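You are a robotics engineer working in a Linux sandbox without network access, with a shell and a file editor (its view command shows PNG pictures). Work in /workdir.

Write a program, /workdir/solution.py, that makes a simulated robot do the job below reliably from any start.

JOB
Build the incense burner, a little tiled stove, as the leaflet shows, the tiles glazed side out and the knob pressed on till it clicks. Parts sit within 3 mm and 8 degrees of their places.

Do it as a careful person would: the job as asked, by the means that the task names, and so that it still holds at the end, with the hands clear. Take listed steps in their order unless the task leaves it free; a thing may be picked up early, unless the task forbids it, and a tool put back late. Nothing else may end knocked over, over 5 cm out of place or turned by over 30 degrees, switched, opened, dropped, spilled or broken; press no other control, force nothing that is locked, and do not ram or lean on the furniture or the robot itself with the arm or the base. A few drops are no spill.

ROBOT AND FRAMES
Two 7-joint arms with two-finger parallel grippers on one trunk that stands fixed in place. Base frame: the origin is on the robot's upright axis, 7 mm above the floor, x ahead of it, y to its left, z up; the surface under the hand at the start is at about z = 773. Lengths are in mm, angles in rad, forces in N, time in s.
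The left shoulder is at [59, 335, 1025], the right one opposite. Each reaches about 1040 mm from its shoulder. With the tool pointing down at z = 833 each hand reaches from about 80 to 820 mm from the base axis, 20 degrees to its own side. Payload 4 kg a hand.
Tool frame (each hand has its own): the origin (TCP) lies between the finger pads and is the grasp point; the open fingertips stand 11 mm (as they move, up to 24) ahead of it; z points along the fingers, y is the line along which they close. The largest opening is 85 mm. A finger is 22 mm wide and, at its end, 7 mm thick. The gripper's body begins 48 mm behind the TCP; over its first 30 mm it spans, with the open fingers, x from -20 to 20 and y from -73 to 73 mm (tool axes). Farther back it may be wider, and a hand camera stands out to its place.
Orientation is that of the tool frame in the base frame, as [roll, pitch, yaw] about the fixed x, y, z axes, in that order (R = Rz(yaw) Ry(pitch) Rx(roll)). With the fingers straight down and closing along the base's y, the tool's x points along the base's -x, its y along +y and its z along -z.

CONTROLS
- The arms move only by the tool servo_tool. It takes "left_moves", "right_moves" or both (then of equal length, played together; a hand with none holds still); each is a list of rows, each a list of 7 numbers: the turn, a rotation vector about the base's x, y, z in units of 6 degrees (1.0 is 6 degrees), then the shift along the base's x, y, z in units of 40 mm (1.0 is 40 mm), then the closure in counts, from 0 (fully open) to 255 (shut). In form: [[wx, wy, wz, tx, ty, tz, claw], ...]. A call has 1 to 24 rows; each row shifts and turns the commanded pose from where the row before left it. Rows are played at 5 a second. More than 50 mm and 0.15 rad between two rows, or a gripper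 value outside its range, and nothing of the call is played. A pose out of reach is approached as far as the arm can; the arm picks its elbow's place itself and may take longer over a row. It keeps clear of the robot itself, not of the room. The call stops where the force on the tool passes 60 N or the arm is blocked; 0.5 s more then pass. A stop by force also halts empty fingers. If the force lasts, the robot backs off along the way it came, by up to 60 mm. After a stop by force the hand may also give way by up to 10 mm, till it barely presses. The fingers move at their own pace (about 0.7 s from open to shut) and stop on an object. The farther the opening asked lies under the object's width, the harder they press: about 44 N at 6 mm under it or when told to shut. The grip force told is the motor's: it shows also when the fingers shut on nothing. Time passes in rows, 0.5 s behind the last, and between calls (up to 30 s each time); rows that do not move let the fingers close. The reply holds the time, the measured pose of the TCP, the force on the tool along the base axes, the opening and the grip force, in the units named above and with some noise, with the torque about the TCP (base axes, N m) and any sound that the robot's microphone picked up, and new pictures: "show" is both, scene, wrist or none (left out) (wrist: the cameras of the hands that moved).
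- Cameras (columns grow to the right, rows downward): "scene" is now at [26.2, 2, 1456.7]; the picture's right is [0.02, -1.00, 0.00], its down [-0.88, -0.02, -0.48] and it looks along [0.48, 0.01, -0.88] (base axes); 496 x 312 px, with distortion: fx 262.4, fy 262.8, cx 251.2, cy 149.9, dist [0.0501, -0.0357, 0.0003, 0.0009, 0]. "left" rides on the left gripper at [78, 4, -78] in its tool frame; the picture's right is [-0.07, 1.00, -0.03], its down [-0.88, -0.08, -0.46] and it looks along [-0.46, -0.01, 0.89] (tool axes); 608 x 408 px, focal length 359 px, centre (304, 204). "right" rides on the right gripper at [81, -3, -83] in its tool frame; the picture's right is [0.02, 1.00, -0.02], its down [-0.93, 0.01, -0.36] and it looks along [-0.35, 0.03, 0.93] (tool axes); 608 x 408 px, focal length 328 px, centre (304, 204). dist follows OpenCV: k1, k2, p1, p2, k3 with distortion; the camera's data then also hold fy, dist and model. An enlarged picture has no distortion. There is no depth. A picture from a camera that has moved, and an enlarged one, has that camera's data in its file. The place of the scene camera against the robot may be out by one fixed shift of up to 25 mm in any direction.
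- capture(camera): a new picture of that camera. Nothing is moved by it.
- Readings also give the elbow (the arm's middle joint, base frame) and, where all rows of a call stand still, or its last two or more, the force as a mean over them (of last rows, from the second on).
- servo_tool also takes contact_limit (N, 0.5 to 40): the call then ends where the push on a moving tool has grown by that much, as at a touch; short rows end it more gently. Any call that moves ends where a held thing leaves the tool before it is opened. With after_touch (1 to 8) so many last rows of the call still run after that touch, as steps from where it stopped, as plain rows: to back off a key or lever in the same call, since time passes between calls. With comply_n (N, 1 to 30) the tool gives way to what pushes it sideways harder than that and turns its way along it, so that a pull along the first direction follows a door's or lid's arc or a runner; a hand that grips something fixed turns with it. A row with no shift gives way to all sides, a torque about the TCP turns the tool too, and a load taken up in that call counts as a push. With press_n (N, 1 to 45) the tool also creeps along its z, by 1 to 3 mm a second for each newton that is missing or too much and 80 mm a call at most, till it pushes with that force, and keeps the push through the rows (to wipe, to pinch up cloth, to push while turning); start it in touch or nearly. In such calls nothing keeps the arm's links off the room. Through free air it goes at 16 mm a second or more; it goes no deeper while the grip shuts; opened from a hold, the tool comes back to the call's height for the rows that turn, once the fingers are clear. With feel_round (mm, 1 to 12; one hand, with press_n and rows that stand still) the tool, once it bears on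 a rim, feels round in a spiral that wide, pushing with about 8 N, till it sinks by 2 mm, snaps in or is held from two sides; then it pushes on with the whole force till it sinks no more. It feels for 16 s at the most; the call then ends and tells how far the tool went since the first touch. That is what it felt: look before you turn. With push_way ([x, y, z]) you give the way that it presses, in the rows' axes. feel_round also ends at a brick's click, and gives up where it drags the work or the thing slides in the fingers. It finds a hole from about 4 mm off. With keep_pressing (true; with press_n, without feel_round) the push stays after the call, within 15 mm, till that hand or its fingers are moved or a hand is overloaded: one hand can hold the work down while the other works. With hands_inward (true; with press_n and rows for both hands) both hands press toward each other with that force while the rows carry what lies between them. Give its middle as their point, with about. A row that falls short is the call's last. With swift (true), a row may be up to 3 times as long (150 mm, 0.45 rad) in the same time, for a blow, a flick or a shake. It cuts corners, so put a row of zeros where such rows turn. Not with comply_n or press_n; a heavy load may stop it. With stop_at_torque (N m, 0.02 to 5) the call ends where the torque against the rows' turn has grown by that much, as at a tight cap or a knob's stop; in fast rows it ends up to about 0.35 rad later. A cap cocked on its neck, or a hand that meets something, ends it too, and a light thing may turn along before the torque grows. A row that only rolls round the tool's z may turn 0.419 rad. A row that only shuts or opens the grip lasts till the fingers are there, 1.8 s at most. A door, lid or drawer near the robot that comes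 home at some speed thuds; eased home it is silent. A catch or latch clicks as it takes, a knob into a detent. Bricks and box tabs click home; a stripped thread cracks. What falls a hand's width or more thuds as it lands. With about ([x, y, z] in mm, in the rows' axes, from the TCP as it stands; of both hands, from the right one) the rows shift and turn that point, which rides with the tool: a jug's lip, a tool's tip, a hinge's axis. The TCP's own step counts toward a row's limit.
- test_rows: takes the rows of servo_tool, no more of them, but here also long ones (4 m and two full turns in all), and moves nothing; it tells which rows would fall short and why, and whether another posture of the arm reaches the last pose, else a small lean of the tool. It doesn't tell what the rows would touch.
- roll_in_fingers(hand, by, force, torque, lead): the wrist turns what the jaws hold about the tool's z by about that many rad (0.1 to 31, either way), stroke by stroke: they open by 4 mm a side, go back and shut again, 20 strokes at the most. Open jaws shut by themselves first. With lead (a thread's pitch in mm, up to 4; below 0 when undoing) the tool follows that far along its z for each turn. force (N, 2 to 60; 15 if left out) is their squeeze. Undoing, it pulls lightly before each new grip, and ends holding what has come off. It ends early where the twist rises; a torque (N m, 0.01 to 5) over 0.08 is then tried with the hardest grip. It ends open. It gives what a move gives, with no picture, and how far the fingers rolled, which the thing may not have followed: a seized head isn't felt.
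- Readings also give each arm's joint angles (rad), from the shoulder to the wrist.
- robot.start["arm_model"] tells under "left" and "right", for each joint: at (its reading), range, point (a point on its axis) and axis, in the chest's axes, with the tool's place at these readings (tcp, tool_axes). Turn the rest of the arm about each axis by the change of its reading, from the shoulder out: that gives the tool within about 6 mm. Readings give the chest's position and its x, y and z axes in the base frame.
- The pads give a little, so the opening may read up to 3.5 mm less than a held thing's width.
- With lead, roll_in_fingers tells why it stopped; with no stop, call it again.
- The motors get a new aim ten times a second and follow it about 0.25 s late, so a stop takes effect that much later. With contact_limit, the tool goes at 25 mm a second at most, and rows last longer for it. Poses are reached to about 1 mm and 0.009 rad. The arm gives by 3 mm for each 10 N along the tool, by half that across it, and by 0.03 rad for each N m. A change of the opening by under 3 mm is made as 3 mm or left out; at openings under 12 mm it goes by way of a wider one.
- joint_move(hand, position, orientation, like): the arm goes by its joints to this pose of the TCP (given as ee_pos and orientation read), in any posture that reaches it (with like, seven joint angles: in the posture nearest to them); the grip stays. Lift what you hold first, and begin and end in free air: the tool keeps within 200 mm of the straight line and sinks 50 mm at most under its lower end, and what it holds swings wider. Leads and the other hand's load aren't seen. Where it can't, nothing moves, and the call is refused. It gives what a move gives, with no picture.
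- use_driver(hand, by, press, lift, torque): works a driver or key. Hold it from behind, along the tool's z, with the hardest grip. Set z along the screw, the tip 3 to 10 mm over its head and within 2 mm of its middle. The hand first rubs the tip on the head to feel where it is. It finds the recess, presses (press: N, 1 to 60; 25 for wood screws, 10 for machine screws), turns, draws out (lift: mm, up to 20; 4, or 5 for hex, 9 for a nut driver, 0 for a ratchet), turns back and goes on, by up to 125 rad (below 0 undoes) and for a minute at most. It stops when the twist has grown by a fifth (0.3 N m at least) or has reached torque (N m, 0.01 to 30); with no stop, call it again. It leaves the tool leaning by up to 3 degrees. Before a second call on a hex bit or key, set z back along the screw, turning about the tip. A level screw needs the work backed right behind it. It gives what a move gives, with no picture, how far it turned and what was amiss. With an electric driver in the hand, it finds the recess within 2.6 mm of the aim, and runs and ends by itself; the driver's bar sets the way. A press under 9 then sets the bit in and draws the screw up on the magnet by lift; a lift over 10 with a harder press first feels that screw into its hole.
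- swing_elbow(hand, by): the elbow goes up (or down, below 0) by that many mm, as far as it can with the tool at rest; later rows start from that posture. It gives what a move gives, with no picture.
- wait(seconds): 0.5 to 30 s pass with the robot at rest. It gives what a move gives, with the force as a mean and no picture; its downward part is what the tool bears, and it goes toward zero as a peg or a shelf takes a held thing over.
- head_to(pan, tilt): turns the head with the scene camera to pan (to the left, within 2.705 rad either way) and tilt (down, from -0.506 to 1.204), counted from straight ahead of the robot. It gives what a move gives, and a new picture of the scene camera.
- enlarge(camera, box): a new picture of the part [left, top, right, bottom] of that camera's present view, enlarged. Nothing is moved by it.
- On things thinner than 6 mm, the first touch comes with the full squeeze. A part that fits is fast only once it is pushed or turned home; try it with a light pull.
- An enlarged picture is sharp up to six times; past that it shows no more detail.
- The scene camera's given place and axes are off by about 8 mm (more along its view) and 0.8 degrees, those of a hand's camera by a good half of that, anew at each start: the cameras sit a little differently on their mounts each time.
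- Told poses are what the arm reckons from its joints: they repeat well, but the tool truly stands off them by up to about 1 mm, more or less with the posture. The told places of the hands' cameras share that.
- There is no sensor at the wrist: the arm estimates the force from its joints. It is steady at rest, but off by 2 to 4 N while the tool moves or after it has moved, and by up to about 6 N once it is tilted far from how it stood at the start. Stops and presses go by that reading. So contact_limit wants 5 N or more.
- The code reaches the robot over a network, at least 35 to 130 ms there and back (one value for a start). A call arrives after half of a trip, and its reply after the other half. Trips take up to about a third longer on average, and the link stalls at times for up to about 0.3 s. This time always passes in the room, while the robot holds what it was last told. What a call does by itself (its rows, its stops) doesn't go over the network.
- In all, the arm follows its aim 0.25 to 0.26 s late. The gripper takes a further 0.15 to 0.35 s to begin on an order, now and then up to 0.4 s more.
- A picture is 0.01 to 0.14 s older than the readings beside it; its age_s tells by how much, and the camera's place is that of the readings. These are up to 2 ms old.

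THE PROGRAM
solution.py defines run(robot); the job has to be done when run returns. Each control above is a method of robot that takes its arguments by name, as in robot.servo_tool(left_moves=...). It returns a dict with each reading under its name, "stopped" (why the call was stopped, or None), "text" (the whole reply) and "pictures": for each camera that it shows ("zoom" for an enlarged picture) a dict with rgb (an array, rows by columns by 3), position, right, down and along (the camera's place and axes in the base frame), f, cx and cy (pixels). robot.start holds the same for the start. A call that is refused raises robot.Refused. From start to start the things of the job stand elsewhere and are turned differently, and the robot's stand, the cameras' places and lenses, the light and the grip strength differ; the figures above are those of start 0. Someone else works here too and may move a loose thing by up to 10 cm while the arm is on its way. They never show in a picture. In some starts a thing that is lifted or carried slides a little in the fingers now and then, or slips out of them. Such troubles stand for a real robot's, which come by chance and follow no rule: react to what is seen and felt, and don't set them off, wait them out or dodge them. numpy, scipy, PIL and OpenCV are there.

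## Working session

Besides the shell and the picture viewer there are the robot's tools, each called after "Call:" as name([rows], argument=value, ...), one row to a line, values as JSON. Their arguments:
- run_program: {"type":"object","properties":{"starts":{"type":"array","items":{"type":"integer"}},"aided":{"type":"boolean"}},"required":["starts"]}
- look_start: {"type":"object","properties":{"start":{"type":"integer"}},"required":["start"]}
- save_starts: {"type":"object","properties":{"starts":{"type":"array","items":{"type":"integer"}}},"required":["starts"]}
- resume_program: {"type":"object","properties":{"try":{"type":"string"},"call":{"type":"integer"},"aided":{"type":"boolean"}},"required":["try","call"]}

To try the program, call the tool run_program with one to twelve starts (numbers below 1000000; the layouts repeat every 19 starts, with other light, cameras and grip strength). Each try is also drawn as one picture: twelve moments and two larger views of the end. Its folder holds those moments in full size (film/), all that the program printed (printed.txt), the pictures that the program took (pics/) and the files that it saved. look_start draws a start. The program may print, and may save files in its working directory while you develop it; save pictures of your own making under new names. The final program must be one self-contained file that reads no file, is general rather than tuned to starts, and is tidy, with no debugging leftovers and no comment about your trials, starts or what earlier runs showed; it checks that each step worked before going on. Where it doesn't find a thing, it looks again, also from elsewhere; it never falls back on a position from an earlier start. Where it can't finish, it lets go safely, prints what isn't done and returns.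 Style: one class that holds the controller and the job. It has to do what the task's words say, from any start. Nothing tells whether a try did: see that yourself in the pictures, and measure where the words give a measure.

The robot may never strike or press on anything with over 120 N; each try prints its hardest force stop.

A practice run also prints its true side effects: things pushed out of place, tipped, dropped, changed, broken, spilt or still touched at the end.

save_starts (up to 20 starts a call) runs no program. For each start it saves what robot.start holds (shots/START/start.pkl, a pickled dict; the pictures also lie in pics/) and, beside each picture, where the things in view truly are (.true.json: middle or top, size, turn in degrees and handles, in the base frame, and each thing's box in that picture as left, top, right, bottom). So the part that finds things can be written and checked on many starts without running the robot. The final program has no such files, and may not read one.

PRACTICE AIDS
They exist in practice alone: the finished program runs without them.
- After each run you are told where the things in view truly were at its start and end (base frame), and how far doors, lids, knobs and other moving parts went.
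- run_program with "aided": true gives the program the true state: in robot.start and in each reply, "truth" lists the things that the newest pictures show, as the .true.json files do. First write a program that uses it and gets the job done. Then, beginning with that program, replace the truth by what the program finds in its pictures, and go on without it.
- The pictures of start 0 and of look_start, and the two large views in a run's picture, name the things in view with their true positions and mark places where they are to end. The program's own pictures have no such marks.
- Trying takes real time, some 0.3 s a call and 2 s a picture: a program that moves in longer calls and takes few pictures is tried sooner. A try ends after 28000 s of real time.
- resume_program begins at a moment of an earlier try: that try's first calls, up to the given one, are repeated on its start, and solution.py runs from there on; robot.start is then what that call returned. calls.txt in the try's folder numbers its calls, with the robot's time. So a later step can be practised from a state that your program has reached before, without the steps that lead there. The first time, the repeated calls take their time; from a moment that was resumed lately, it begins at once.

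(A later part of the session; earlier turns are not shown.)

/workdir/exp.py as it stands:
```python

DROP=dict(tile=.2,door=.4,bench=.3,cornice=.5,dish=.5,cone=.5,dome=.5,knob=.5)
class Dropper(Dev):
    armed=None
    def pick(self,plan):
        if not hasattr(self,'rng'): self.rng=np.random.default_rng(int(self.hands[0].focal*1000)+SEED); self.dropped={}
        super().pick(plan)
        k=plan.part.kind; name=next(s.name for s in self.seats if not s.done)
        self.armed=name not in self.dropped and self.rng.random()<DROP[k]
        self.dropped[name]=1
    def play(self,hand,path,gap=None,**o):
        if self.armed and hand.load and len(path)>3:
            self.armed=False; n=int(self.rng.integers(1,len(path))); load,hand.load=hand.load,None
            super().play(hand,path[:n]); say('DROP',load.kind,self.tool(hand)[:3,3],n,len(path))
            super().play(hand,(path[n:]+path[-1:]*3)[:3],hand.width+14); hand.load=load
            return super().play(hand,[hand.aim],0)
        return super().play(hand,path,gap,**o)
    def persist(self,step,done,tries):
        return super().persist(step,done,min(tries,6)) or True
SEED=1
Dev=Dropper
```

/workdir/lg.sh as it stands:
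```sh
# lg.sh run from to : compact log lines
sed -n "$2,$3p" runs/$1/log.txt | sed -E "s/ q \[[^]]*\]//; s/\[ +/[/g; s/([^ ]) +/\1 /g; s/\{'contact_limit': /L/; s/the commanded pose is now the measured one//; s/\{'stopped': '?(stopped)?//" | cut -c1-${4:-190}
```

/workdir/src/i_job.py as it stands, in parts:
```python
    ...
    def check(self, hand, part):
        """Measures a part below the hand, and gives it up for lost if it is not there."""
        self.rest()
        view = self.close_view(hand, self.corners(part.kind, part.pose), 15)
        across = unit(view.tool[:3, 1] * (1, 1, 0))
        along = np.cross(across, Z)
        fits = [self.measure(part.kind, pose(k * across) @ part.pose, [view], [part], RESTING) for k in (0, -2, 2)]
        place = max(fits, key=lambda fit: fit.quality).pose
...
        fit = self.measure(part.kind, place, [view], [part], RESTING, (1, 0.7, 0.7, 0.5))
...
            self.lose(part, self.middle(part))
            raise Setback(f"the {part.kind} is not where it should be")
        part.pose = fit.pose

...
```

```bash
cd /workdir; grep -h FINAL runs/017*/log.txt | sed -E 's/ +/ /g'; n=$(grep -n '!!' runs/017_start42/log.txt | head -1 | cut -d: -f1); sh lg.sh 017_start42 $((n-5)) $((n+6)) 190 | grep -v measure; grep "search \[<fit bench" runs/017_start42/log.txt | head -1 | sed -E 's/ +/ /g; s/v\[[^]]*\]//g'; for s in 38 41 64 65; do echo == $s; grep -n "DROP\|= search\|!! fill\|= detour" runs/017_start$s/log.txt | awk -F: '$1>70' | sed -E 's/\[ +/[/g; s/ +/ /g; s/ v\[[^]]*\]//g; s/(\.[0-9])[0-9]+/\1/g; s/<(tile|door|knob|bench|dish|cone|dome|cornice) [^>]*>//; s/gap[0-9]+ \[[^]]*\]//; s/= search \[<fit//; s/!! fill the//; s/is not where it should be/NW/' | cut -c1-110 | head -34; done
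```

```text
FINAL 1.000 cor[-0.8 -0.2 92.4] ben[-84.4 0.1 9.5] kno[ -0.9 1.1 158.9] ben[85.5 0.6 9.5] dom[ -0.9 1. 108.2]
FINAL 0.964 dom[ 0.1 -0.1 104. ] ben[-82. 0.3 9. ] ben[81.7 -0.2 8.1] cor[-0.9 0.1 88.7] kno[ 0.1 -0. 152.8]
   . l #124 2 [479.25 -196.63 931.57] err [-0.45 -0.27 0.53] F [-0.3, 0.5, -0.4] gap 58.8 52.7 t 176.3 
DROP bench [478.8 -196.9 932.1] 2 20
   . l #125 3 [484.04 -166.79 946.1 ] err [-0.74 -0.21 0.3 ] F [-0.7, -0.4, 0.7] gap 73.5 0.0 t 177.5 {'heard': 'thud'}
  lose #126 <bench [480.99 -196.97 792.04] z[-0. 0. 1.] y1.1> [484.1 -166.7 946.8]
   . l #126 1 [484.04 -166.79 946.1 ] err [0.06 0.09 0.7 ] F [-0.7, 1.6, 1.7] gap 0.0 42.4 t 179.3 
  !! put the bench slipped from the left hand
 !! fill the bench slipped from the left hand
recover #126
fill #127 <right bench bench>
 find_again #127 <bench> [521.24 64.06 802.67] z[-0. 0. 1.] y-87.1
   . l #128 19 [388. 535.1 1054.8] err [0.2 -1.2 -0.9] F [-1.3, 0.3, -0.5] gap 0.0 42.2 t 185.5 
   . r #129 11 [484.08 -167.76 1004.78] err [0.62 -0.84 -0.48] F [0.0, -0.8, -1.4] gap 85.2 0.0 t 188.4 
 = search [<fit bench q0.70 s0.74 c0.92 n791  [340.19 573.95 792.05] z[-0. 0. 1.] y116.0>, <fit bench q0.56 s0.59 c0.92 n1106  [ 480.94 -196.75 792.05] z[ 0. -0. 1.] y0.9>] 5.4s
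== 38
103:DROP bench [405.1 38.2 915.5] 11 13
108:  bench slipped from the left hand
122: = search [] 2.1s
123:  bench q0.7 s0.7 c0.9 n610 [404.5 46.7 796.6] z[0. -0. 1.] y144.5>] 8.6s
228:DROP tile [449.3 -137.8 953.6] 13 25
233:  tile slipped from the right hand
244:  tile q0.6 s0.6 c0.8 n329 [450.8 -141.2 781.5] z[0.0 -0.0 1. ] y77.0>] 1.6s
376:DROP tile [422.2 167.1 950. ] 4 14
381:  tile slipped from the right hand
393:  tile q0.6 s0.7 c0.8 n451 [443.5 136.9 780.8] z[-0. 0. 1.] y104.7>] 0.9s
466:DROP tile [417.3 195.7 938.3] 12 26
471:  tile slipped from the left hand
482:  tile q0.5 s0.7 c0.5 n317 [418.3 173.7 775.0] z[0. -0. 1.] y156.3>] 1.0s
483:  tile q0.7 s0.8 c0.7 n449 [419.2 174.6 791.7] z[0. 0. 1.] y156.3>] 1.4s
553:  tile NW
564: = search [] 1.0s
565:  tile q0.6 s0.7 c0.9 n444 [458.9 -109.3 785.1] z[-0.3 0.9 -0. ] y21.3>] 7.2s
575:  tile NW
586: = search [] 0.0s
587: = search [] 0.1s
611:  tile q0.4 s0.5 c0.8 n262 [464.2 -562.6 776.7] z[-0.0 0.0 1. ] y174.2>] 4.4s
612:  tile q0.4 s0.4 c0.9 n332 [433.7 -549.9 782.9] z[-0.1 -0.9 -0.0] y174.0>] 25.1s
614: = detour <plan right  to free spot cost 13.4 w45.0  z[0. 1. -0.] y-90.0> 11.0s
629:  fingers did not get the tile
640: = search [] 1.1s
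641:  tile q0.5 s0.6 c0.9 n498 [466.3 -107.2 784.4] z[-0.3 0.9 -0. ] y21.4>] 8.7s
643: = detour <plan right  to free spot cost 14.0 w45.0  z[0. 1. -0.] y-90.0> 10.5s
671: = detour <plan left  to free spot cost 8.0 w45.0  z[0. 0.6 -0.7] y-90.0> 2.9s
729: = detour <plan right  to free spot cost 11.5 w45.0  z[0. 0.8 -0.5 ] y90.0> 2.9s
739:  tile NW
750: = search [] 2.0s
751: = search [] 12.4s
775:  tile q0.4 s0.5 c0.8 n228 [464.1 -562.8 776.8] z[-0.0 0.0 1. ] y174.7>] 3.9s
776:  tile q0.4 s0.5 c0.8 n228 [464.1 -562.8 776.8] z[-0.0 0.0 1. ] y174.7>] 24.5s
== 41
110:DROP bench [313.9 81.7 924.4] 35 37
115:  bench slipped from the left hand
129: = search [] 1.9s
360:DROP tile [316.1 -171.1 958.7] 5 15
365:  tile slipped from the right hand
376:  tile q0.7 s0.8 c0.8 n474 [327.5 -131.8 789.6] z[-0. -0. 1.] y115.8>] 0.7s
479:DROP tile [337.4 300.2 958.6] 3 17
484:  tile slipped from the left hand
495: = search [] 1.6s
496:  tile q0.5 s0.6 c0.8 n502 [303.0 273.1 799.2] z[1. 0.0 -0. ] y-86.0>] 16.4s
527: = detour <plan left  to free spot cost 10.4 w44.8  z[0. 0.7 -0.6] y90.0> 5.0s
538:  tile NW
550: = search [] 1.6s
551:  tile q0.7 s0.7 c0.9 n558 [301.3 273.1 792.5] z[0.9 0.0 0.4] y-85.8>] 15.2s
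553: = detour <plan left  to free spot cost 6.9 w44.8  z[0. 0.5 -0.8] y90.0> 4.9s
683:DROP cone [344.1 -191.8 924.9] 2 30
688:  cone slipped from the left hand
700:  cone q0.8 s0.9 c0.9 n294 [341.2 -197.9 796.3] z[-0.2 -0.9 0. ] y-104.5>] 3.7s
702: = detour <plan left  to free spot cost 17.5 w23.4  z[-1. 0. -0.] y-90.0> 24.8s
731: = detour <plan left  to free spot cost 10.9 w13.4  z[-0.8 0. -0.5 ] y180.0> 15.9s
816:DROP dome [488.7 -180. 965.8] 6 13
821:  dome slipped from the right hand
832:  dome q0.7 s0.8 c0.8 n605 [481.9 -113.6 789.6] z[-0. -0. 1.] y-0.3>] 2.2s
864: = detour <plan left  to free spot cost 9.0 w15.7  z[0.6 0. -0.7] y180.0> 6.8s
== 64
74:DROP bench [459.5 245.5 936.2] 10 27
79:  bench slipped from the left hand
90:  bench q0.5 s0.5 c0.7 n582 [476.8 201.2 784.5] z[-0.1 -0.0 0.9] y21.4>] 2.0s
91:  bench q0.5 s0.5 c0.7 n582 [476.8 201.2 784.5] z[-0.1 -0.0 0.9] y21.4>] 14.3s
174:  bench NW
185: = search [] 0.2s
186:  bench q0.6 s0.6 c0.9 n891 [417.0 134.3 815.2 ] z[0. -0. -1.] y-175.8>] 5.6s
188: = detour <plan left  to free spot cost 16.9 w58.9  z[-0.6 0. 0.8] y0.0> 3.9s
216: = detour <plan right  to free spot cost 8.3 w58.9  z[-0.7 0. -0.6] y180.0> 1.1s
385:DROP tile [390.8 372.4 951.7] 3 13
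390:  tile slipped from the left hand
401: = search [] 0.3s
402: = search [] 0.4s
425: = search [] 1.3s
426:  tile q0.4 s0.5 c0.9 n218 [449.3 -448.9 779.7] z[-0.3 0.9 0.2] y22.0>] 12.0s
437:  tile NW
448: = search [] 0.3s
449: = search [] 0.2s
472: = search [] 1.1s
473:  tile q0.4 s0.5 c0.7 n219 [486.2 -433.1 781.5] z[-0.3 0.8 0.2] y22.6>] 10.9s
543:DROP tile [551.1 190. 952.9] 14 15
548:  tile slipped from the left hand
559: = search [] 0.1s
560:  tile q0.5 s0.6 c0.9 n429 [533.0 185.2 813.2] z[0.9 -0.1 -0.2] y79.8>] 9.9s
665:  tile does not go into its place
792:  tile does not go into its place
918:  tile does not go into its place
1048:  tile does not go into its place
1174:  tile does not go into its place
1315: = detour <plan right  to free spot cost 17.2 w43.5  z[0. 1. -0.] y-90.0> 18.3s
1326:  tile NW
1337: = search [] 1.5s
1338: = search [] 9.1s
1362:  tile q0.4 s0.5 c0.9 n137 [441.3 -433.0 775.2] z[0.2 -0.0 0.9] y-165.2>] 1.0s
== 65
73:DROP bench [462.5 -322.8 932.3] 2 19
78:  bench slipped from the right hand
89: = search [] 0.8s
90:  bench q0.6 s0.6 c0.8 n841 [458.4 -301.1 801.7] z[0.9 -0.2 -0.0] y-92.9>] 2.1s
123: = detour <plan right  to free spot cost 11.3 w58.4  z[-0.8 0. -0.5 ] y180.0> 0.8s
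137:  bench cannot reach its place as it is held
580:DROP cornice [421.5 390. 932.6] 2 7
585:  cornice slipped from the left hand
597:  cornice q0.8 s0.8 c0.9 n867 [417. 431.1 794.5] z[0. 0. 1.] y169.8>] 2.1s
640:DROP dish [288.9 -65.4 949.8] 7 13
645:  dish slipped from the left hand
656: = search [] 0.8s
657:  dish q0.7 s0.7 c0.8 n287 [323.3 -3.1 811.4] z[1. 0.0 0. ] y4.1>] 1.4s
659: = detour <plan right  to free spot cost 8.8 w33.7  z[-0.7 0. -0.6] y180.0> 7.2s
776: = detour <plan left  to free spot cost 17.7 w20.4  z[1. 0. -0.] y90.0> 15.6s
790:DROP knob [383.5 -60.1 857.6] 3 5
795:  knob slipped from the left hand
807:  knob q0.6 s0.6 c0.9 n349 [423.9 -10.7 802.2] z[0.0 -1. 0. ] y-91.8>] 0.4s
809: = detour <plan right  to free spot cost 9.1 w15.1  z[-0.7 0. -0.6] y180.0> 8.4s
```

```bash
cd /workdir && wc src/*.py && cat mk.sh && cat lg.sh
```

```text
  170   879  6933 src/a_geo.py
  187  1738 11422 src/b_models.py
  120   839  6555 src/c_fit.py
  206  1483 11220 src/d_find.py
   40   276  1827 src/e_arm.py
  257  1473 13456 src/f_ctl.py
  273  1797 16304 src/g_see.py
  143  1115  8766 src/h_plan.py
  266  1501 13581 src/i_job.py
 1662 11101 90064 total
cat src/*.py dev_tail.py exp.py > solution.py; python -m py_compile solution.py
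# lg.sh run from to : compact log lines
sed -n "$2,$3p" runs/$1/log.txt | sed -E "s/ q \[[^]]*\]//; s/\[ +/[/g; s/([^ ]) +/\1 /g; s/\{'contact_limit': /L/; s/the commanded pose is now the measured one//; s/\{'stopped': '?(stopped)?//" | cut -c1-${4:-190}
```

```bash
cd /workdir && cat src/f_ctl.py src/h_plan.py
```

```text
# How high a part is lifted, and how far the tool may lean.
LIFT, MOST_LEAN = 60.0, 1.1
# The sideways offsets at which a part is offered to its seat, one after the other.
FEELING = [(0, 0), (0, 0), (0.9, 0), (-0.9, 0), (0, 1), (0, -1), (1.8, 0), (-1.8, 0), (0, 0)]
SIDES = (X, -X, Y, -Y, Z, -Z)


class Setback(Exception):
    """A step did not work; the job looks again and has another go."""


class StoveBuilder:
    """The controller of both arms, and the job."""

    def __init__(self, robot):
        self.robot = robot
        self.readings = robot.start
        self.hands = []
        for name, side in (("left", 1), ("right", -1)):
            picture = robot.start["pictures"][name]
            shoulder = np.add(robot.start["chest position"], robot.start["arm_model"][name]["point"][1])
            hand = Record(name=name, side=side, shoulder=shoulder, claw=0, load=None, grip=None, width=0.0, parked=False,
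                          pads=np.zeros(3), grey=None, focal=picture["f"], size=np.array(picture["rgb"].shape[1::-1]))
            hand.aim = self.tool(hand)
            hand.told_mount = hand.mount = inverse(hand.aim) @ self.camera_pose(picture)
            self.hands.append(hand)
        self.scale = 1.0
        self.shapes = {}
        self.things, self.missing, self.seats, self.failed_grasps = [], [], [], []
        self.frame = self.board = None
        self.stove_in_doubt = self.clicked = False

    # ------------------------------------------------------------ readings and rows

    def tool(self, hand):
        angles = self.readings[hand.name + "_orientation"]
        return pose(self.readings[hand.name + "_ee_pos"], Rotation.from_euler("xyz", angles).as_matrix())

    def gap(self, hand):
        return self.readings[hand.name + "_finger_gap"]

    def joints(self, hand):
        return np.array(self.readings[hand.name + "_joint angles"])

    def holds(self, hand, least, most=85):
        return least < self.gap(hand) < most and self.readings[hand.name + "_grip_force"] > 5

    def mind_load(self, hand):
        """Notes it if the load has left the fingers."""
        if hand.load and not self.holds(hand, hand.width / 2):
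            part, hand.load = hand.load, None
            self.lose(part, self.tool(hand)[:3, 3])
            raise Setback(f"the {part.kind} slipped from the {hand.name} hand")

    def play(self, hand, path, gap=None, **options):
        """Sends a path as rows. Returns why it was stopped, or None."""
        if gap is not None:
            hand.claw = int(np.clip(round(255 * (1 - gap / 85)), 0, 255))
        hand.parked = False
        for first in range(0, len(path), 24):
            poses = [hand.aim] + path[first:first + 24]
            rows = [np.r_[rotvec(b @ inverse(a)) / np.radians(6), (b - a)[:3, 3] / 40].tolist() + [hand.claw]
                    for a, b in zip(poses, poses[1:])]
            self.readings = self.robot.servo_tool(**{hand.name + "_moves": rows}, **options)
            self.clicked |= any(sound in str(self.readings.get("heard")) for sound in ("snap", "click"))
            tool, hand.aim = self.tool(hand), poses[-1]
            if self.readings["stopped"] or "press_n" in options:
                way = tool[:3, 2] if "press_n" in options else unit((poses[-1] - poses[0])[:3, 3])
                hand.aim = pose(way * (way @ (tool - hand.aim)[:3, 3])) @ hand.aim
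            astray = norm((tool - hand.aim)[:3, 3]) > 6 or norm(rotvec(tool @ inverse(hand.aim))) > 0.05
            if astray:
                hand.aim = tool
            self.mind_load(hand)
            if self.readings["stopped"] or astray:
                return self.readings["stopped"] or "the arm fell short"
        return None

    def glide(self, hand, goal, step=42.0, **options):
        return self.play(hand, straight_path(hand.aim, goal, step=step), **options)

    def shift(self, hand, by, step=42.0, **options):
        return self.glide(hand, pose(by) @ hand.aim, step, **options)

    def settle(self, hand, goal, tolerance):
        """Goes gently to a near goal, with corrections down to the tolerance. Returns whether the way was free."""
        for share in (0.7, 0.6, 0.5):
            tool = self.tool(hand)
            hand.aim = nudged(hand.aim, share * np.r_[(tool - hand.aim)[:3, 3], rotvec(tool @ inverse(hand.aim))])
            touched = self.glide(hand, goal, 10, contact_limit=8)
            error = (self.tool(hand) - goal)[:3, 3]
            if touched or norm(error) > 2.4 or norm(error * (1, 1, 0.6)) < tolerance:
                break
        return norm(error) <= 2.4

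    def set_gap(self, hand, gap):
        self.play(hand, [hand.aim], gap)

    def rest(self, seconds=0.5):
        self.readings = self.robot.wait(seconds=seconds)

    # ------------------------------------------------------------ keeping clear of things

    def shape(self, kind):
        if kind not in self.shapes:
            spacing = {"board": 10, "leaflet": 60, "frame": 3, "cornice": 2.5, "cone": 1, "knob": 1}.get(kind, 1.5)
            self.shapes[kind] = make_shape(SOLIDS[kind], 1 if kind == "leaflet" else self.scale, spacing, 1.5 * spacing)
        return self.shapes[kind]

    def add_thing(self, kind, place):
        thing = Record(kind=kind, pose=place, built=kind == "frame", plate=np.zeros(2))
        self.things.append(thing)
        return thing

    def loose(self, *kinds):
        return [thing for thing in self.things if thing.kind in kinds and not thing.built]

    def middle(self, thing):
        return apply(thing.pose, self.shape(thing.kind).middle)

    def others(self, *apart_from):
        return [thing for thing in self.things if not any(thing is other for other in apart_from)]

    def distances(self, points, apart_from=(), enough=30.0):
        """How far the points stay from the table and from each thing near them, up to enough."""
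        found = [points[:, 2].min() - self.board.pose[2, 3] + BOARD_THICKNESS if self.board else enough]
        low, high = points.min(0), points.max(0)
        for thing in self.others(*apart_from):
            shape, middle = self.shape(thing.kind), self.middle(thing)
            if norm(middle - middle.clip(low, high)) < shape.radius + enough:
                local = apply(inverse(thing.pose), points)
                near = ((local > shape.low - enough) & (local < shape.high + enough)).all(1)
                if near.any():
                    found.append(depths(shape, local[near]).min())
        return np.minimum(found, enough)

    def clearance(self, points, apart_from=()):
        return self.distances(points, apart_from).min()

    def outline(self, hand):
        """Points all over the hand and its load, in the tool frame."""
        points = hand_model(round(self.gap(hand))).points
        if hand.load:
            shape = self.shape(hand.load.kind)
            points = np.vstack([points, apply(hand.grip, np.vstack([shape.corners[::3], shape.skin[::6]]))])
        return points

    def reachable(self, hand, tool, margin=0.0):
        room, last_joint = posture(hand.shoulder, tool)
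        return room > margin and abs(last_joint) < 2.95

    def can_follow(self, hand, path):
        """Whether the arm stays within its limits all along a path."""
        room, last_joint = np.array([posture(hand.shoulder, tool) for tool in [hand.aim] + path]).T
        last_joint = np.unwrap(np.r_[-hand.side * self.joints(hand)[6], last_joint])[1:]
        return room.min() > min(room[0], 0) - 4 and abs(last_joint).max() < max(3.1, abs(last_joint[0]) + 0.1)

    def route(self, hand, goal, gap=None):
        """The lowest clear path that goes up, across and down to the goal."""
        start, points = hand.aim, self.outline(hand)
        if gap is not None:
            points = np.vstack([points, hand_model(round(gap)).fingers.edge])

        def room(tool):
            return self.clearance(apply(tool, points), [hand.load])

        def clear(poses, needed):
            return all(room(b) > needed and room((a + b) / 2) > needed for a, b in zip(poses, poses[1:]))

        at_start, at_goal, lowest = room(start) - 2, max(room(goal) - 2, 1), min(start[2, 3], goal[2, 3])
        for needed, bow, height in product((18, 8), (0, 90, -90), lowest + np.r_[0:100:20, 100:301:40]):
            corners = [pose(Z * max(height - tool[2, 3], 0)) @ tool for tool in (start, goal)]
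            for extra_spin in (0, -2 * np.pi, 2 * np.pi):
                across = straight_path(*corners, extra_spin, step=42 if bow == 0 else 25)
                if bow and len(across) < 12:
                    continue
                across = [pose(X * bow * np.sin(np.pi * (k + 1) / len(across))) @ tool for k, tool in enumerate(across)]
                up = straight_path(start, corners[0]) if height > start[2, 3] else []
                down = straight_path(corners[1], goal) if height > goal[2, 3] else []
                if (self.can_follow(hand, up + across + down) and clear(corners[:1] + across, needed)
                        and clear([start] + up, min(needed, at_start)) and clear(corners[1:] + down, min(needed, at_goal))):
                    return up + across + down
        raise Setback(f"no clear way for the {hand.name} hand")

    def travel(self, hand, goal, gap=None):
        """Takes the hand through free air to the goal, with the other hand out of its way."""
        for other in self.hands:
            if self.wound_up(hand, 1.7) if other is hand else not other.parked:
                self.park(other)
        self.follow(hand, goal, gap)

    def follow(self, hand, goal, gap=None):
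        stopped = self.play(hand, self.route(hand, goal, gap), gap)
        if stopped:
            raise Setback(f"the {hand.name} hand did not arrive: {stopped}")

    def wound_up(self, hand, limit):
        return max(abs(self.joints(hand)[[2, 4]])) > limit or self.joints(hand)[5] < 0

    def park(self, hand):
        """Takes the hand out to its own side, and there unwinds the arm if it needs it."""
        place = pose(hand.shoulder + (330, 200 * hand.side, 30), tool_axes(1.3 * hand.side))
        self.follow(hand, place)
        if self.wound_up(hand, 1.2):
            self.readings = self.robot.joint_move(hand=hand.name, position=place[:3, 3].tolist(),
                                                  orientation=Rotation.from_matrix(place[:3, :3]).as_euler("xyz").tolist(),
                                                  like=[-0.55 * hand.side, 0.2, 0, 1.6, 0, 1.3, 2.4])
            hand.aim = self.tool(hand)
        hand.parked = True

    # ------------------------------------------------------------ taking pictures

    @staticmethod
    def camera_pose(picture):
        axes = np.c_[picture["right"], picture["down"], picture["along"]]
        return pose(picture["position"], Rotation.from_matrix(axes).as_matrix())

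    def enlarged(self, hand, low, high):
        window = np.r_[low, high].round().astype(int).tolist()
        return self.robot.enlarge(camera=hand.name, box=window)["pictures"]["zoom"]

    def as_view(self, hand, picture, rgb):
        return Record(hand=hand, rgb=rgb, focal=picture["f"], centre=np.array([picture["cx"], picture["cy"]]) - 0.5,
                      tool=self.camera_pose(picture) @ inverse(hand.told_mount), gap=self.gap(hand), colours=None,
                      tone=toned(rgb, rgb.shape != picture["rgb"].shape))

    def wide_view(self, hand, fine=False):
        """All that the hand's camera sees; a fine view is pieced together from four enlargements."""
        count = 2 if fine else 1
        part = hand.size / count
        pieces = [[self.enlarged(hand, part * (i, j), part * (i + 1, j + 1)) for i in range(count)] for j in range(count)]
        return self.as_view(hand, pieces[0][0], np.vstack([np.hstack([p["rgb"] for p in row]) for row in pieces]))

    def close_view(self, hand, points, margin=10.0):
        """An enlargement that shows these points, and margin mm around them."""
        seen = apply(inverse(self.tool(hand) @ hand.mount), points)
        where = pixels(Record(focal=hand.focal, centre=hand.size / 2), seen)
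        extent = np.ptp(where, axis=0) + 2 * margin * hand.focal / max(seen[:, 2].mean(), 50)
        half = hand.size / 2 * np.clip((extent / hand.size).max(), 0.2, 1)
        middle = np.clip((where.min(0) + where.max(0)) / 2, half, hand.size - half)
        picture = self.enlarged(hand, middle - half, middle + half)
        return self.as_view(hand, picture, picture["rgb"])

    def face(self, hand, target, distance, spin, pitch=0.0, roll=0.0):
        """Points the hand's camera at the target, as nearly with this attitude as the arm can."""
        sight = unit(hand.mount[:3, :3] @ (0, -0.12, 1))
        points = self.outline(hand)
        changes = product((0, -0.4, 0.4, -0.9, 0.9), *[(0, -0.15, 0.15, -0.3, 0.3, -0.5, 0.5)] * 2, (0, -0.15, 0.2, 0.5))
        for a, b, c, farther in sorted(changes, key=lambda change: norm(np.multiply(change, (0.5, 1, 1, 1.5)))):
            axes = tool_axes(spin + a, pitch + b, roll + c)
            tool = pose(target - axes @ (hand.mount[:3, 3] + sight * distance * (1 + farther)), axes)
            if self.reachable(hand, tool, 20) and self.clearance(apply(tool, points), [hand.load]) > 25:
                self.travel(hand, tool, None if hand.load else 85)
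                self.rest()
                return
        raise Setback(f"the {hand.name} hand finds no place to look from")


    # ------------------------------------------------------------ choosing how to move a part

    def levelled(self, kind, place, slack=2.0):
        """The pose without any barely measurable tilt, or gap to the board or table.

        A tipped round part is also spun till its y is level.
        """
        shape, axes = self.shape(kind), place[:3, :3]
        up = max(np.vstack([axes.T, -axes.T]), key=lambda axis: axis[2])
        if norm(up[:2]) * shape.radius < slack:
            axes = shortest_turn(up, Z) @ axes
        if kind not in PERIODS and norm(axes[:2, 2]) > 0.01:
            axes = axes @ rot(Z * heading(-axes[2]))
        place = pose(apply(place, shape.middle), axes) @ pose(-shape.middle)
        height = self.corners(kind, place)[:, 2].min() - self.board.pose[2, 3]
        gap = min(height, height + self.scale * BOARD_THICKNESS, key=abs)
        return pose(-Z * gap * (abs(gap) < 3.5)) @ place

    def grasps(self, kind):
        """The ways to hold a part, as tool poses in its own frame, the best liked first."""
        grasps, flips = [], (0, np.pi) if PERIODS.get(kind) == 2 * np.pi else (0,)
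        for closing, width, point, inset, pitches, cost in HOLDS[kind]:
            for flip, pitch in product(flips, np.unique(np.outer((-1, 1), pitches))):
                axes, span = rot(closing) @ tool_axes(flip, pitch), width * self.scale
                local = pose(self.scale * np.array(point) + axes[:, 2] * (inset * self.scale - fingertip(span)), axes)
                grasps.append(Record(local=local, width=span, cost=cost + 3 * min(abs(pitch), 0.42)))
        return sorted(grasps, key=lambda grasp: grasp.cost)

    def strain(self, hand, tool, lift, most_lean):
        """A cost for leaning, most of all off the board, and for nearing the arm's limits up to lift mm higher."""
        lean = np.arccos(np.clip(-tool[2, 2], -1, 1))
        if lean > most_lean:
            return np.inf
        rooms, last_joints = np.array([posture(hand.shoulder, pose(Z * up) @ tool) for up in (0, lift)]).T
        if rooms.min() < 0 or abs(last_joints).max() > 2.85:
            return np.inf
        beyond = abs(apply(inverse(self.board.pose) @ tool, [(0, 0, 0), -100 * Z])[:, :2]) - self.scale * BOARD_HALF
        overhang = max(0, norm(beyond[1].clip(0)) - norm(beyond[0].clip(0)))
        return 2 * lean ** 2 + overhang / 25 + 2 * ramp(rooms.min(), 25, 0) + 2 * ramp(abs(last_joints).max(), 2.2, 2.85)

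    def distrust(self, tool):
        """A cost for tool poses like those at which a grasp has failed."""
        return sum(8 * np.exp(-(norm((tool - failed)[:3, 3]) / 5) ** 2 - (norm(np.cross(tool[:3, 1:3].T, failed[:3, 1:3].T)) / 0.4) ** 2)
                   for failed in self.failed_grasps)

    def stance(self, hand, part, place, grasp, lift, most_lean, budget=np.inf, slack=0.0, approach=()):
        """The best tool pose and finger opening for this grasp on a part at this place, if any is within the budget.

        The hand also has to be free when it is drawn back by each length of the approach.
        """
        spins = np.arange(0, 2 * np.pi - 0.1, PERIODS.get(part.kind, np.pi / 12))
        places = [place @ turn(Z * spin) for spin in spins]
        strains = [self.strain(hand, spun @ grasp.local, lift, most_lean) for spun in places]
        best = None
        for strain, spun in sorted(zip(strains, places), key=lambda pair: pair[0]):
            if strain >= budget:
                break
            tool = spun @ grasp.local
            strain += 3 * abs(tool[2, 1]) + (self.distrust(tool) if approach else 0)
            for margin, cost in ((6, strain), (4, strain + 0.5), (2.5, strain + 1.5)):
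                gap = round(grasp.width + 2 * margin)
                points = apply(tool, hand_model(gap).points) + 1.5 * Z  # a light touch from above does no harm
                if cost < budget:
                    rooms = self.distances(points, [part], 8 - slack) + slack
                    cost += (4 / rooms - 0.5).sum() if rooms.min() > 0.3 else np.inf
                if cost < budget and all(self.clearance(points - back * tool[:3, 2], [part]) > 4 for back in approach):
                    best, budget = Record(cost=cost, place=spun, tool=tool, gap=gap), cost
        return best

    def endings(self, part, seats, dislike=10.0):
        """For each grasp and hand that can put the part in one of the seats: the best such seat, and the cost."""
        for grasp, hand in product(self.grasps(part.kind), self.hands):
            best, budget = None, 30.0
            for seat in seats if grasp.cost < dislike else ():
                if end := self.stance(hand, part, self.seat_pose(seat), grasp, seat.depth + 30, seat.lean, budget - seat.cost):
                    best = Record(hand=hand, grasp=grasp, seat=seat, cost=grasp.cost + seat.cost + end.cost)
                    budget = seat.cost + end.cost - 0.3
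            if best:
                yield best

    def plan(self, parts, endings, lying=None, budget=45.0):
        """The cheapest way to take one of the parts to one of the endings, or None.

        With lying, the part is taken to lie there instead of where it is. With a choice of parts
        the hand farther from the seat goes first, to leave the other one's for where it cannot reach.
        """
        best = None
        for ending in endings:
            hand, seat = ending.hand, ending.seat
            if ending.grasp.cost + seat.cost / 2 >= budget:
                break
            cost = ending.cost + 0.3 * (len(parts) > 1 and hand is self.nearer_hand(self.seat_pose(seat)[:3, 3]))
            for part in parts if cost < budget else ():
                place = self.levelled(part.kind, part.pose if lying is None else lying)
                if start := self.stance(hand, part, place, ending.grasp, LIFT, MOST_LEAN, budget - cost, approach=(LIFT / 2, LIFT)):
                    budget = cost + start.cost
                    best = Record(hand=hand, part=part, grasp=ending.grasp, start=start, seat=seat, cost=budget)
        return best

    def seat_pose(self, seat):
        return self.base_of(seat).pose @ seat.local

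    def base_of(self, seat):
        return next(thing for thing in self.things if thing.kind == seat.base)

    def spots(self, part, near, up=Z, room=15):
        """Free places on the board, as seats, where a part can be stood with this side up; the nearest first."""
        shape = self.shape(part.kind)
        steps = np.linspace(-1, 1, 19) * (shape.radius + room)
        disc = lattice(steps, steps, 6).reshape(-1, 3)
        disc = disc[norm(disc[:, :2], axis=1) <= steps[-1]]
        points = lattice(*(np.arange(-half, half, 28) for half in self.scale * BOARD_HALF - shape.radius - 15)).reshape(-1, 3)
        for point in sorted(points, key=lambda point: norm(apply(self.board.pose, point) - near) - point[0] / 2):
            if self.clearance(apply(self.board.pose, point + disc), [part]) > 5:
                for yaw in np.arange(0, PERIODS.get(part.kind, 1) if up[2] == 1 else 2 * np.pi, np.pi / 2):
                    local = pose(point - Z * (shape.corners @ up).min(), rot(Z * yaw) @ shortest_turn(up, Z))
                    yield Record(name="free spot", base="board", local=local, depth=0.0, enough=12, lean=MOST_LEAN, cost=0.0)

    def stopovers(self, part, endings, up, room):
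        """Free spots from which the part, put down with this side up, can be taken on to one of the endings."""
        found, near = [], (self.middle(part) + self.frame.pose[:3, 3]) / 2
        for number, spot in enumerate(islice(self.spots(part, near, up, room), 100)):
            if onward := self.plan([part], endings, self.seat_pose(spot), 18):
                spot.cost = onward.cost + 0.03 * number
                found.append(spot)
            if len(found) == 12:
                break
        return sorted(found, key=lambda spot: spot.cost)

    def detour(self, parts, seat):
        """A plan that stands a part where it can be taken to its seat, or else lays it where it can be stood up."""
        for part in sorted(parts, key=lambda part: -part.pose[2, 2]):
            standing = list(self.endings(part, self.stopovers(part, list(self.endings(part, [seat])), Z, 15)))
            plan = self.plan([part], standing)
            for up in SIDES[:4 if part.kind in PERIODS else 1]:
                if not plan or plan.cost > 13:
                    lying = self.endings(part, self.stopovers(part, standing, up, 35), np.inf)
                    plan = self.plan([part], lying, budget=plan.cost if plan else 80) or plan
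            if plan:
                return plan
        self.lose(parts[0], self.middle(parts[0]))
        raise Setback(f"no hand can take the {parts[0].kind} as it lies")
```

```bash
cd /workdir && cat src/i_job.py
```

```text
    # ------------------------------------------------------------ taking a part and putting it down

    def corners(self, kind, place):
        return apply(place, self.shape(kind).corners)

    def best_shift(self, part, place, view, way, least, most):
        """How far a part has to be shifted this way to suit the view best; small shifts are preferred."""
        shape, camera, shifts = self.shape(part.kind), camera_from_base(view), np.arange(least, most, 0.4)
        self.read_colours(view)
        screens = self.screens(view, apply(place, shape.middle), shape.radius + most, [part])
        scores = slide_scores(view, shape, camera @ place, screens, camera[:3, :3] @ way, shifts)
        return shifts[np.argmax(scores * np.where(abs(shifts) < 1.9, 1.3, 1))]

    def check(self, hand, part):
        """Measures a part below the hand, and gives it up for lost if it is not there."""
        self.rest()
        view = self.close_view(hand, self.corners(part.kind, part.pose), 15)
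        across = unit(view.tool[:3, 1] * (1, 1, 0))
        along = np.cross(across, Z)
        fits = [self.measure(part.kind, pose(k * across) @ part.pose, [view], [part], RESTING) for k in (0, -2, 2)]
        place = max(fits, key=lambda fit: fit.quality).pose
        place = pose(along * self.best_shift(part, place, view, along, -4.8, 5)) @ place
        fit = self.measure(part.kind, place, [view], [part], RESTING, (1, 0.7, 0.7, 0.5))
        if max(fit.quality, fit.share - 0.35) < 0.42 or norm((fit.pose - part.pose)[:3, 3]) > 6:
            self.lose(part, self.middle(part))
            raise Setback(f"the {part.kind} is not where it should be")
        part.pose = fit.pose

    def pick(self, plan):
        """Looks at the part from close by, takes it and lifts it."""
        hand, part, grasp, start = plan.hand, plan.part, plan.grasp, plan.start
        part.pose = start.place
        self.travel(hand, start.tool @ pose(-LIFT * Z), start.gap)
        self.check(hand, part)
        goal = part.pose @ grasp.local @ pose(-hand.pads)
        if self.settle(hand, goal, 1.0):
            self.set_gap(hand, grasp.width - 4 if part.kind == "cone" else 0)
        if not self.holds(hand, grasp.width - 4.5, grasp.width + 3):
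            self.failed_grasps.append(goal)
            self.let_go(hand, start.gap, LIFT)
            self.lose(part, self.middle(part))
            raise Setback(f"the fingers did not get the {part.kind}")
        grip = inverse(self.tool(hand)) @ part.pose
        grip[1, 3] = inverse(grasp.local)[1, 3] + hand.pads[1]
        hand.load, hand.grip, hand.width = part, grip, grasp.width
        self.shift(hand, LIFT * Z, 15)

    def ease_off(self, hand):
        self.play(hand, [pose(Z * (self.tool(hand) - hand.aim)[2, 3]) @ hand.aim])

    def let_go(self, hand, gap, rise, place=None):
        """Takes off any push, opens the fingers and rises; the load stays at this place."""
        if hand.load:
            hand.load.pose, hand.load = place, None
        self.ease_off(hand)
        self.set_gap(hand, gap)
        self.shift(hand, rise * Z, 15)

    def correct_height(self, hand, by):
        """Takes the load to hang this much higher, on the same line of sight from the camera."""
        sight = apply(hand.grip, self.shape(hand.load.kind).middle) - hand.mount[:3, 3]
        hand.grip = pose(sight * by / min(self.tool(hand)[2, :3] @ sight, -norm(sight) / 2)) @ hand.grip

    def sight_load(self, hand, view):
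        """Measures how the load sits in the fingers, where it may have slid. Returns by how much that changed."""
        part, before = hand.load, view.tool @ hand.grip
        slide = self.best_shift(part, before, view, -Z, -8, 16)
        start = pose(-Z * slide * (abs(slide) > 1.3)) @ before
        fit = self.measure(part.kind, start, [view], [part], HELD, (1.5, 1, 0.7, 0.5), view.tool[:3, :3])
        if fit.quality < 0.35:
            fit = self.improve(fit, [view], [part], 0.55)
        if fit.quality >= 0.35:
            hand.grip, sunk = inverse(view.tool) @ fit.pose, (before - fit.pose)[2, 3]
            if abs(sunk) < 2.7:
                self.correct_height(hand, sunk)
        return norm((view.tool @ hand.grip - before)[:3, 3])

    def sight_base(self, base, view):
        """Measures the thing that takes the load. Returns by how much its place changed."""
        fit = self.measure(base.kind, self.levelled(base.kind, base.pose), [view], [base], LEVEL)
        if fit.share < 0.5:
            self.stove_in_doubt = True
            raise Setback(f"the {base.kind} is not where it was")
        if base is self.frame:
            self.move_stove(fit.pose)
        base.pose = fit.pose
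        return norm(fit.values[:3])

    def aim_load(self, hand, seat, budget=np.inf):
        grasp = Record(local=inverse(hand.grip), width=hand.width)
        return self.stance(hand, hand.load, self.seat_pose(seat), grasp, seat.depth + 20, seat.lean + 0.1, budget, slack=1.5)

    def put(self, hand, seat):
        """Lines the load up with a seat by sight, lowers it in by touch and lets go."""
        part, base, end = hand.load, self.base_of(seat), self.aim_load(hand, seat)
        if not end:
            raise Setback(f"the {part.kind} cannot reach its place as it is held")
        local, on_board = inverse(base.pose) @ end.place, base is self.board

        def above(height, aside=(0, 0)):
            tool = base.pose @ local @ inverse(hand.grip)
            return pose(rot(Z * heading(tool[:3, 0])) @ np.r_[aside, height]) @ tool

        def height():
            return (self.tool(hand) - above(0))[2, 3]

        def sight():
            self.rest()
            tools = self.tool(hand), above(seat.depth - 5)
            view = self.close_view(hand, np.vstack([self.corners(part.kind, tool @ hand.grip) for tool in tools]), 25)
            return (0 if on_board else self.sight_base(base, view)) + self.sight_load(hand, view)

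        # The cornice would hide the frame, so it is held aside for the look.
        lookout = next(((x, 0) for x in (-60, -40, -20) if seat.name == "cornice"
                        and self.reachable(hand, above(seat.depth + 22, (x, 0)))), (0, 0))
        self.travel(hand, above(seat.depth + 22, lookout))
        self.clicked = False
        for number, aside in enumerate(FEELING):
            if sight() > 2.5:
                self.settle(hand, above(seat.depth + 12, lookout), 2)
                sight()
            if self.settle(hand, above(seat.depth + 4, aside), 2 if on_board else 0.5):
                self.shift(hand, -(height() + 10) * Z, 2, contact_limit=7)
            seated = height() < seat.enough
            if seated and (abs(height()) < 1.3 or number or seat.name not in LOOSE_FITTING):
                break
            if abs(error := (not seated) * (seat.depth - 0.4) - height()) < 12:
                self.correct_height(hand, error)
            self.shift(hand, (seat.depth + 12 - height()) * Z, 10)
            self.glide(hand, above(seat.depth + 12, lookout), 15)
        else:
            raise Setback(f"the {part.kind} does not go into its place")
        if seat.name == "knob":
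            self.press_home(hand)
            self.centre_dome(hand, base)
        self.let_go(hand, end.gap, max(LIFT, seat.depth), base.pose @ local)
        self.check(hand, part)

    def press_home(self, hand):
        """Presses down, harder and harder, until the knob clicks."""
        for force in (14, 24, 34, 44):
            if not self.clicked:
                self.play(hand, [hand.aim] * 10, press_n=force, push_way=[0, 0, -1])

    def centre_dome(self, hand, dome):
        """Slides the dome by its knob to the middle of the stove, as the pressing may have shifted it."""
        self.ease_off(hand)
        cornice = next(thing for thing in self.things if thing.kind == "cornice")
        for _ in range(3):
            self.rest()
            view = self.close_view(hand, self.corners("cornice", cornice.pose), 35)
            fits = [self.measure(thing.kind, thing.pose, [view], [thing], LEVEL) for thing in (dome, cornice, self.frame)]
            middles = fits[1].pose[:3, 3], apply(fits[2].pose, self.scale * STOVE_Y * Y)
            middle = np.average(middles, 0, [np.clip(fit.count * (fit.share > 0.5), 1, 200) for fit in fits[1:]])
            offset, before = (middle - fits[0].pose[:3, 3]) * (1, 1, 0), self.tool(hand)
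            if fits[0].share < 0.5 or not 1 < norm(offset) < 5:
                break
            self.settle(hand, pose(offset + 0.3 * Z) @ before, 0.6)
        dome.pose = pose((self.tool(hand) @ hand.grip - dome.pose)[:3, 3] * (1, 1, 0)) @ dome.pose

    def set_down(self, hand):
        """Puts the load on a free spot, upright if the hand can turn it so."""
        part, tool = hand.load, self.tool(hand)
        for up in Z, max(SIDES, key=lambda side: side @ (tool @ hand.grip)[2, :3]):
            for spot in islice(self.spots(part, tool[:3, 3], up), 60):
                if self.aim_load(hand, spot, 14):
                    return self.put(hand, spot)
        raise Setback(f"there is no room to put down the {part.kind}")

    # ------------------------------------------------------------ the job

    def note_seated(self, seat):
        """Marks the seat as done if a part has been seen to sit in it."""
        for part in self.loose(seat.kind):
            error = inverse(self.seat_pose(seat)) @ part.pose
            yaw = wrap(heading(error[:3, 0]), PERIODS[part.kind]) if part.kind in PERIODS else 0
            if norm(error[:3, 3]) < 2.8 and np.hypot(norm(error[:2, 2]), yaw) < 0.13:
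                part.built = seat.done = True
        return seat.done

    def fill(self, seat):
        """Moves a part to this seat, by way of free spots where it needs a new grasp."""
        if seat.kind == "door":
            self.seek_door()
        for entry in self.missing:
            if entry.near is not None or entry.kind == seat.kind and not self.loose(seat.kind):
                self.find_again(entry, self.seat_pose(seat))
        for _ in range(5):
            if self.note_seated(seat):
                break
            if not (parts := self.loose(seat.kind)):
                raise Setback(f"no {seat.kind} is in sight")
            plan = self.plan(parts, self.endings(parts[0], [seat]), budget=25) or self.detour(parts, seat)
            self.pick(plan)
            self.put(plan.hand, plan.seat)

    def press_knob(self):
        """Presses the knob home with the fingertips, if it has not clicked while it was held."""
        if not self.clicked:
            top = apply(self.seat_pose(self.seats[-1]), self.shape("knob").high * Z)
            hand = self.nearer_hand(top)
            self.travel(hand, pose(top + (fingertip(0) + 25) * Z, tool_axes(1.3 * hand.side)), 0)
            self.shift(hand, -30 * Z, 2, contact_limit=7)
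            self.press_home(hand)
            self.let_go(hand, 0, LIFT)

    def recover(self):
        """After a setback: lifts the hands clear, finds the stove if need be, and puts down any load."""
        self.rest()
        for hand in self.hands:
            for _ in range(5):
                if self.clearance(apply(self.tool(hand), self.outline(hand)), [hand.load]) < 15:
                    self.shift(hand, 30 * Z, 15)
        if self.stove_in_doubt:
            self.find_stove(min(self.hands, key=lambda hand: hand.parked))
        for hand in self.hands:
            if hand.load:
                self.set_down(hand)

    def prepare(self):
        """Gets to know the scene, and lists the seats at the kit's size."""
        if not self.board:
            self.calibrate()
        self.survey()
        self.seats = [Record(name=name, kind=kind, base=base, local=pose(self.scale * np.array(place), rot(Z * yaw)),
                             depth=self.scale * depth, enough=5.5 if kind == "knob" else min(3.2, depth / 3),
                             lean=0.45, cost=0.0, done=False)
                      for name, kind, base, place, yaw, depth in seat_list()]

    def withdraw(self, hand):
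        """Takes a hand out of the way; anything that it still holds is first lowered onto what lies beneath."""
        if hand.load:
            self.shift(hand, (self.board.pose - hand.aim)[2, 3] * Z, 5, contact_limit=7)
            self.let_go(hand, hand.width + 10, LIFT, self.tool(hand) @ hand.grip)
        self.park(hand)

    def attempt(self, step):
        try:
            step()
        except (Setback, ValueError, self.robot.Refused) as setback:
            print(setback)

    def persist(self, step, done, tries):
        """Has goes at a step until it is done."""
        for _ in range(tries):
            if not any(hand.load for hand in self.hands):
                self.attempt(step)
            if done():
                return True
            self.attempt(self.recover)
        return False

    def build(self):
        if (self.persist(self.prepare, lambda: self.seats, 3)
                and all(self.persist(partial(self.fill, seat), lambda: seat.done, 9) for seat in self.seats)):
            self.seats[-1].done = self.persist(self.press_knob, lambda: self.clicked, 2)
        for hand, _ in product(self.hands, range(3)):
            if not hand.parked or hand.load:
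                self.attempt(partial(self.withdraw, hand))
        undone = [seat.name for seat in self.seats if not seat.done] if self.seats else ["everything"]
        print("Not done: " + ", ".join(undone) if undone else "The incense burner is built.")


def run(robot):
    StoveBuilder(robot).build()
```

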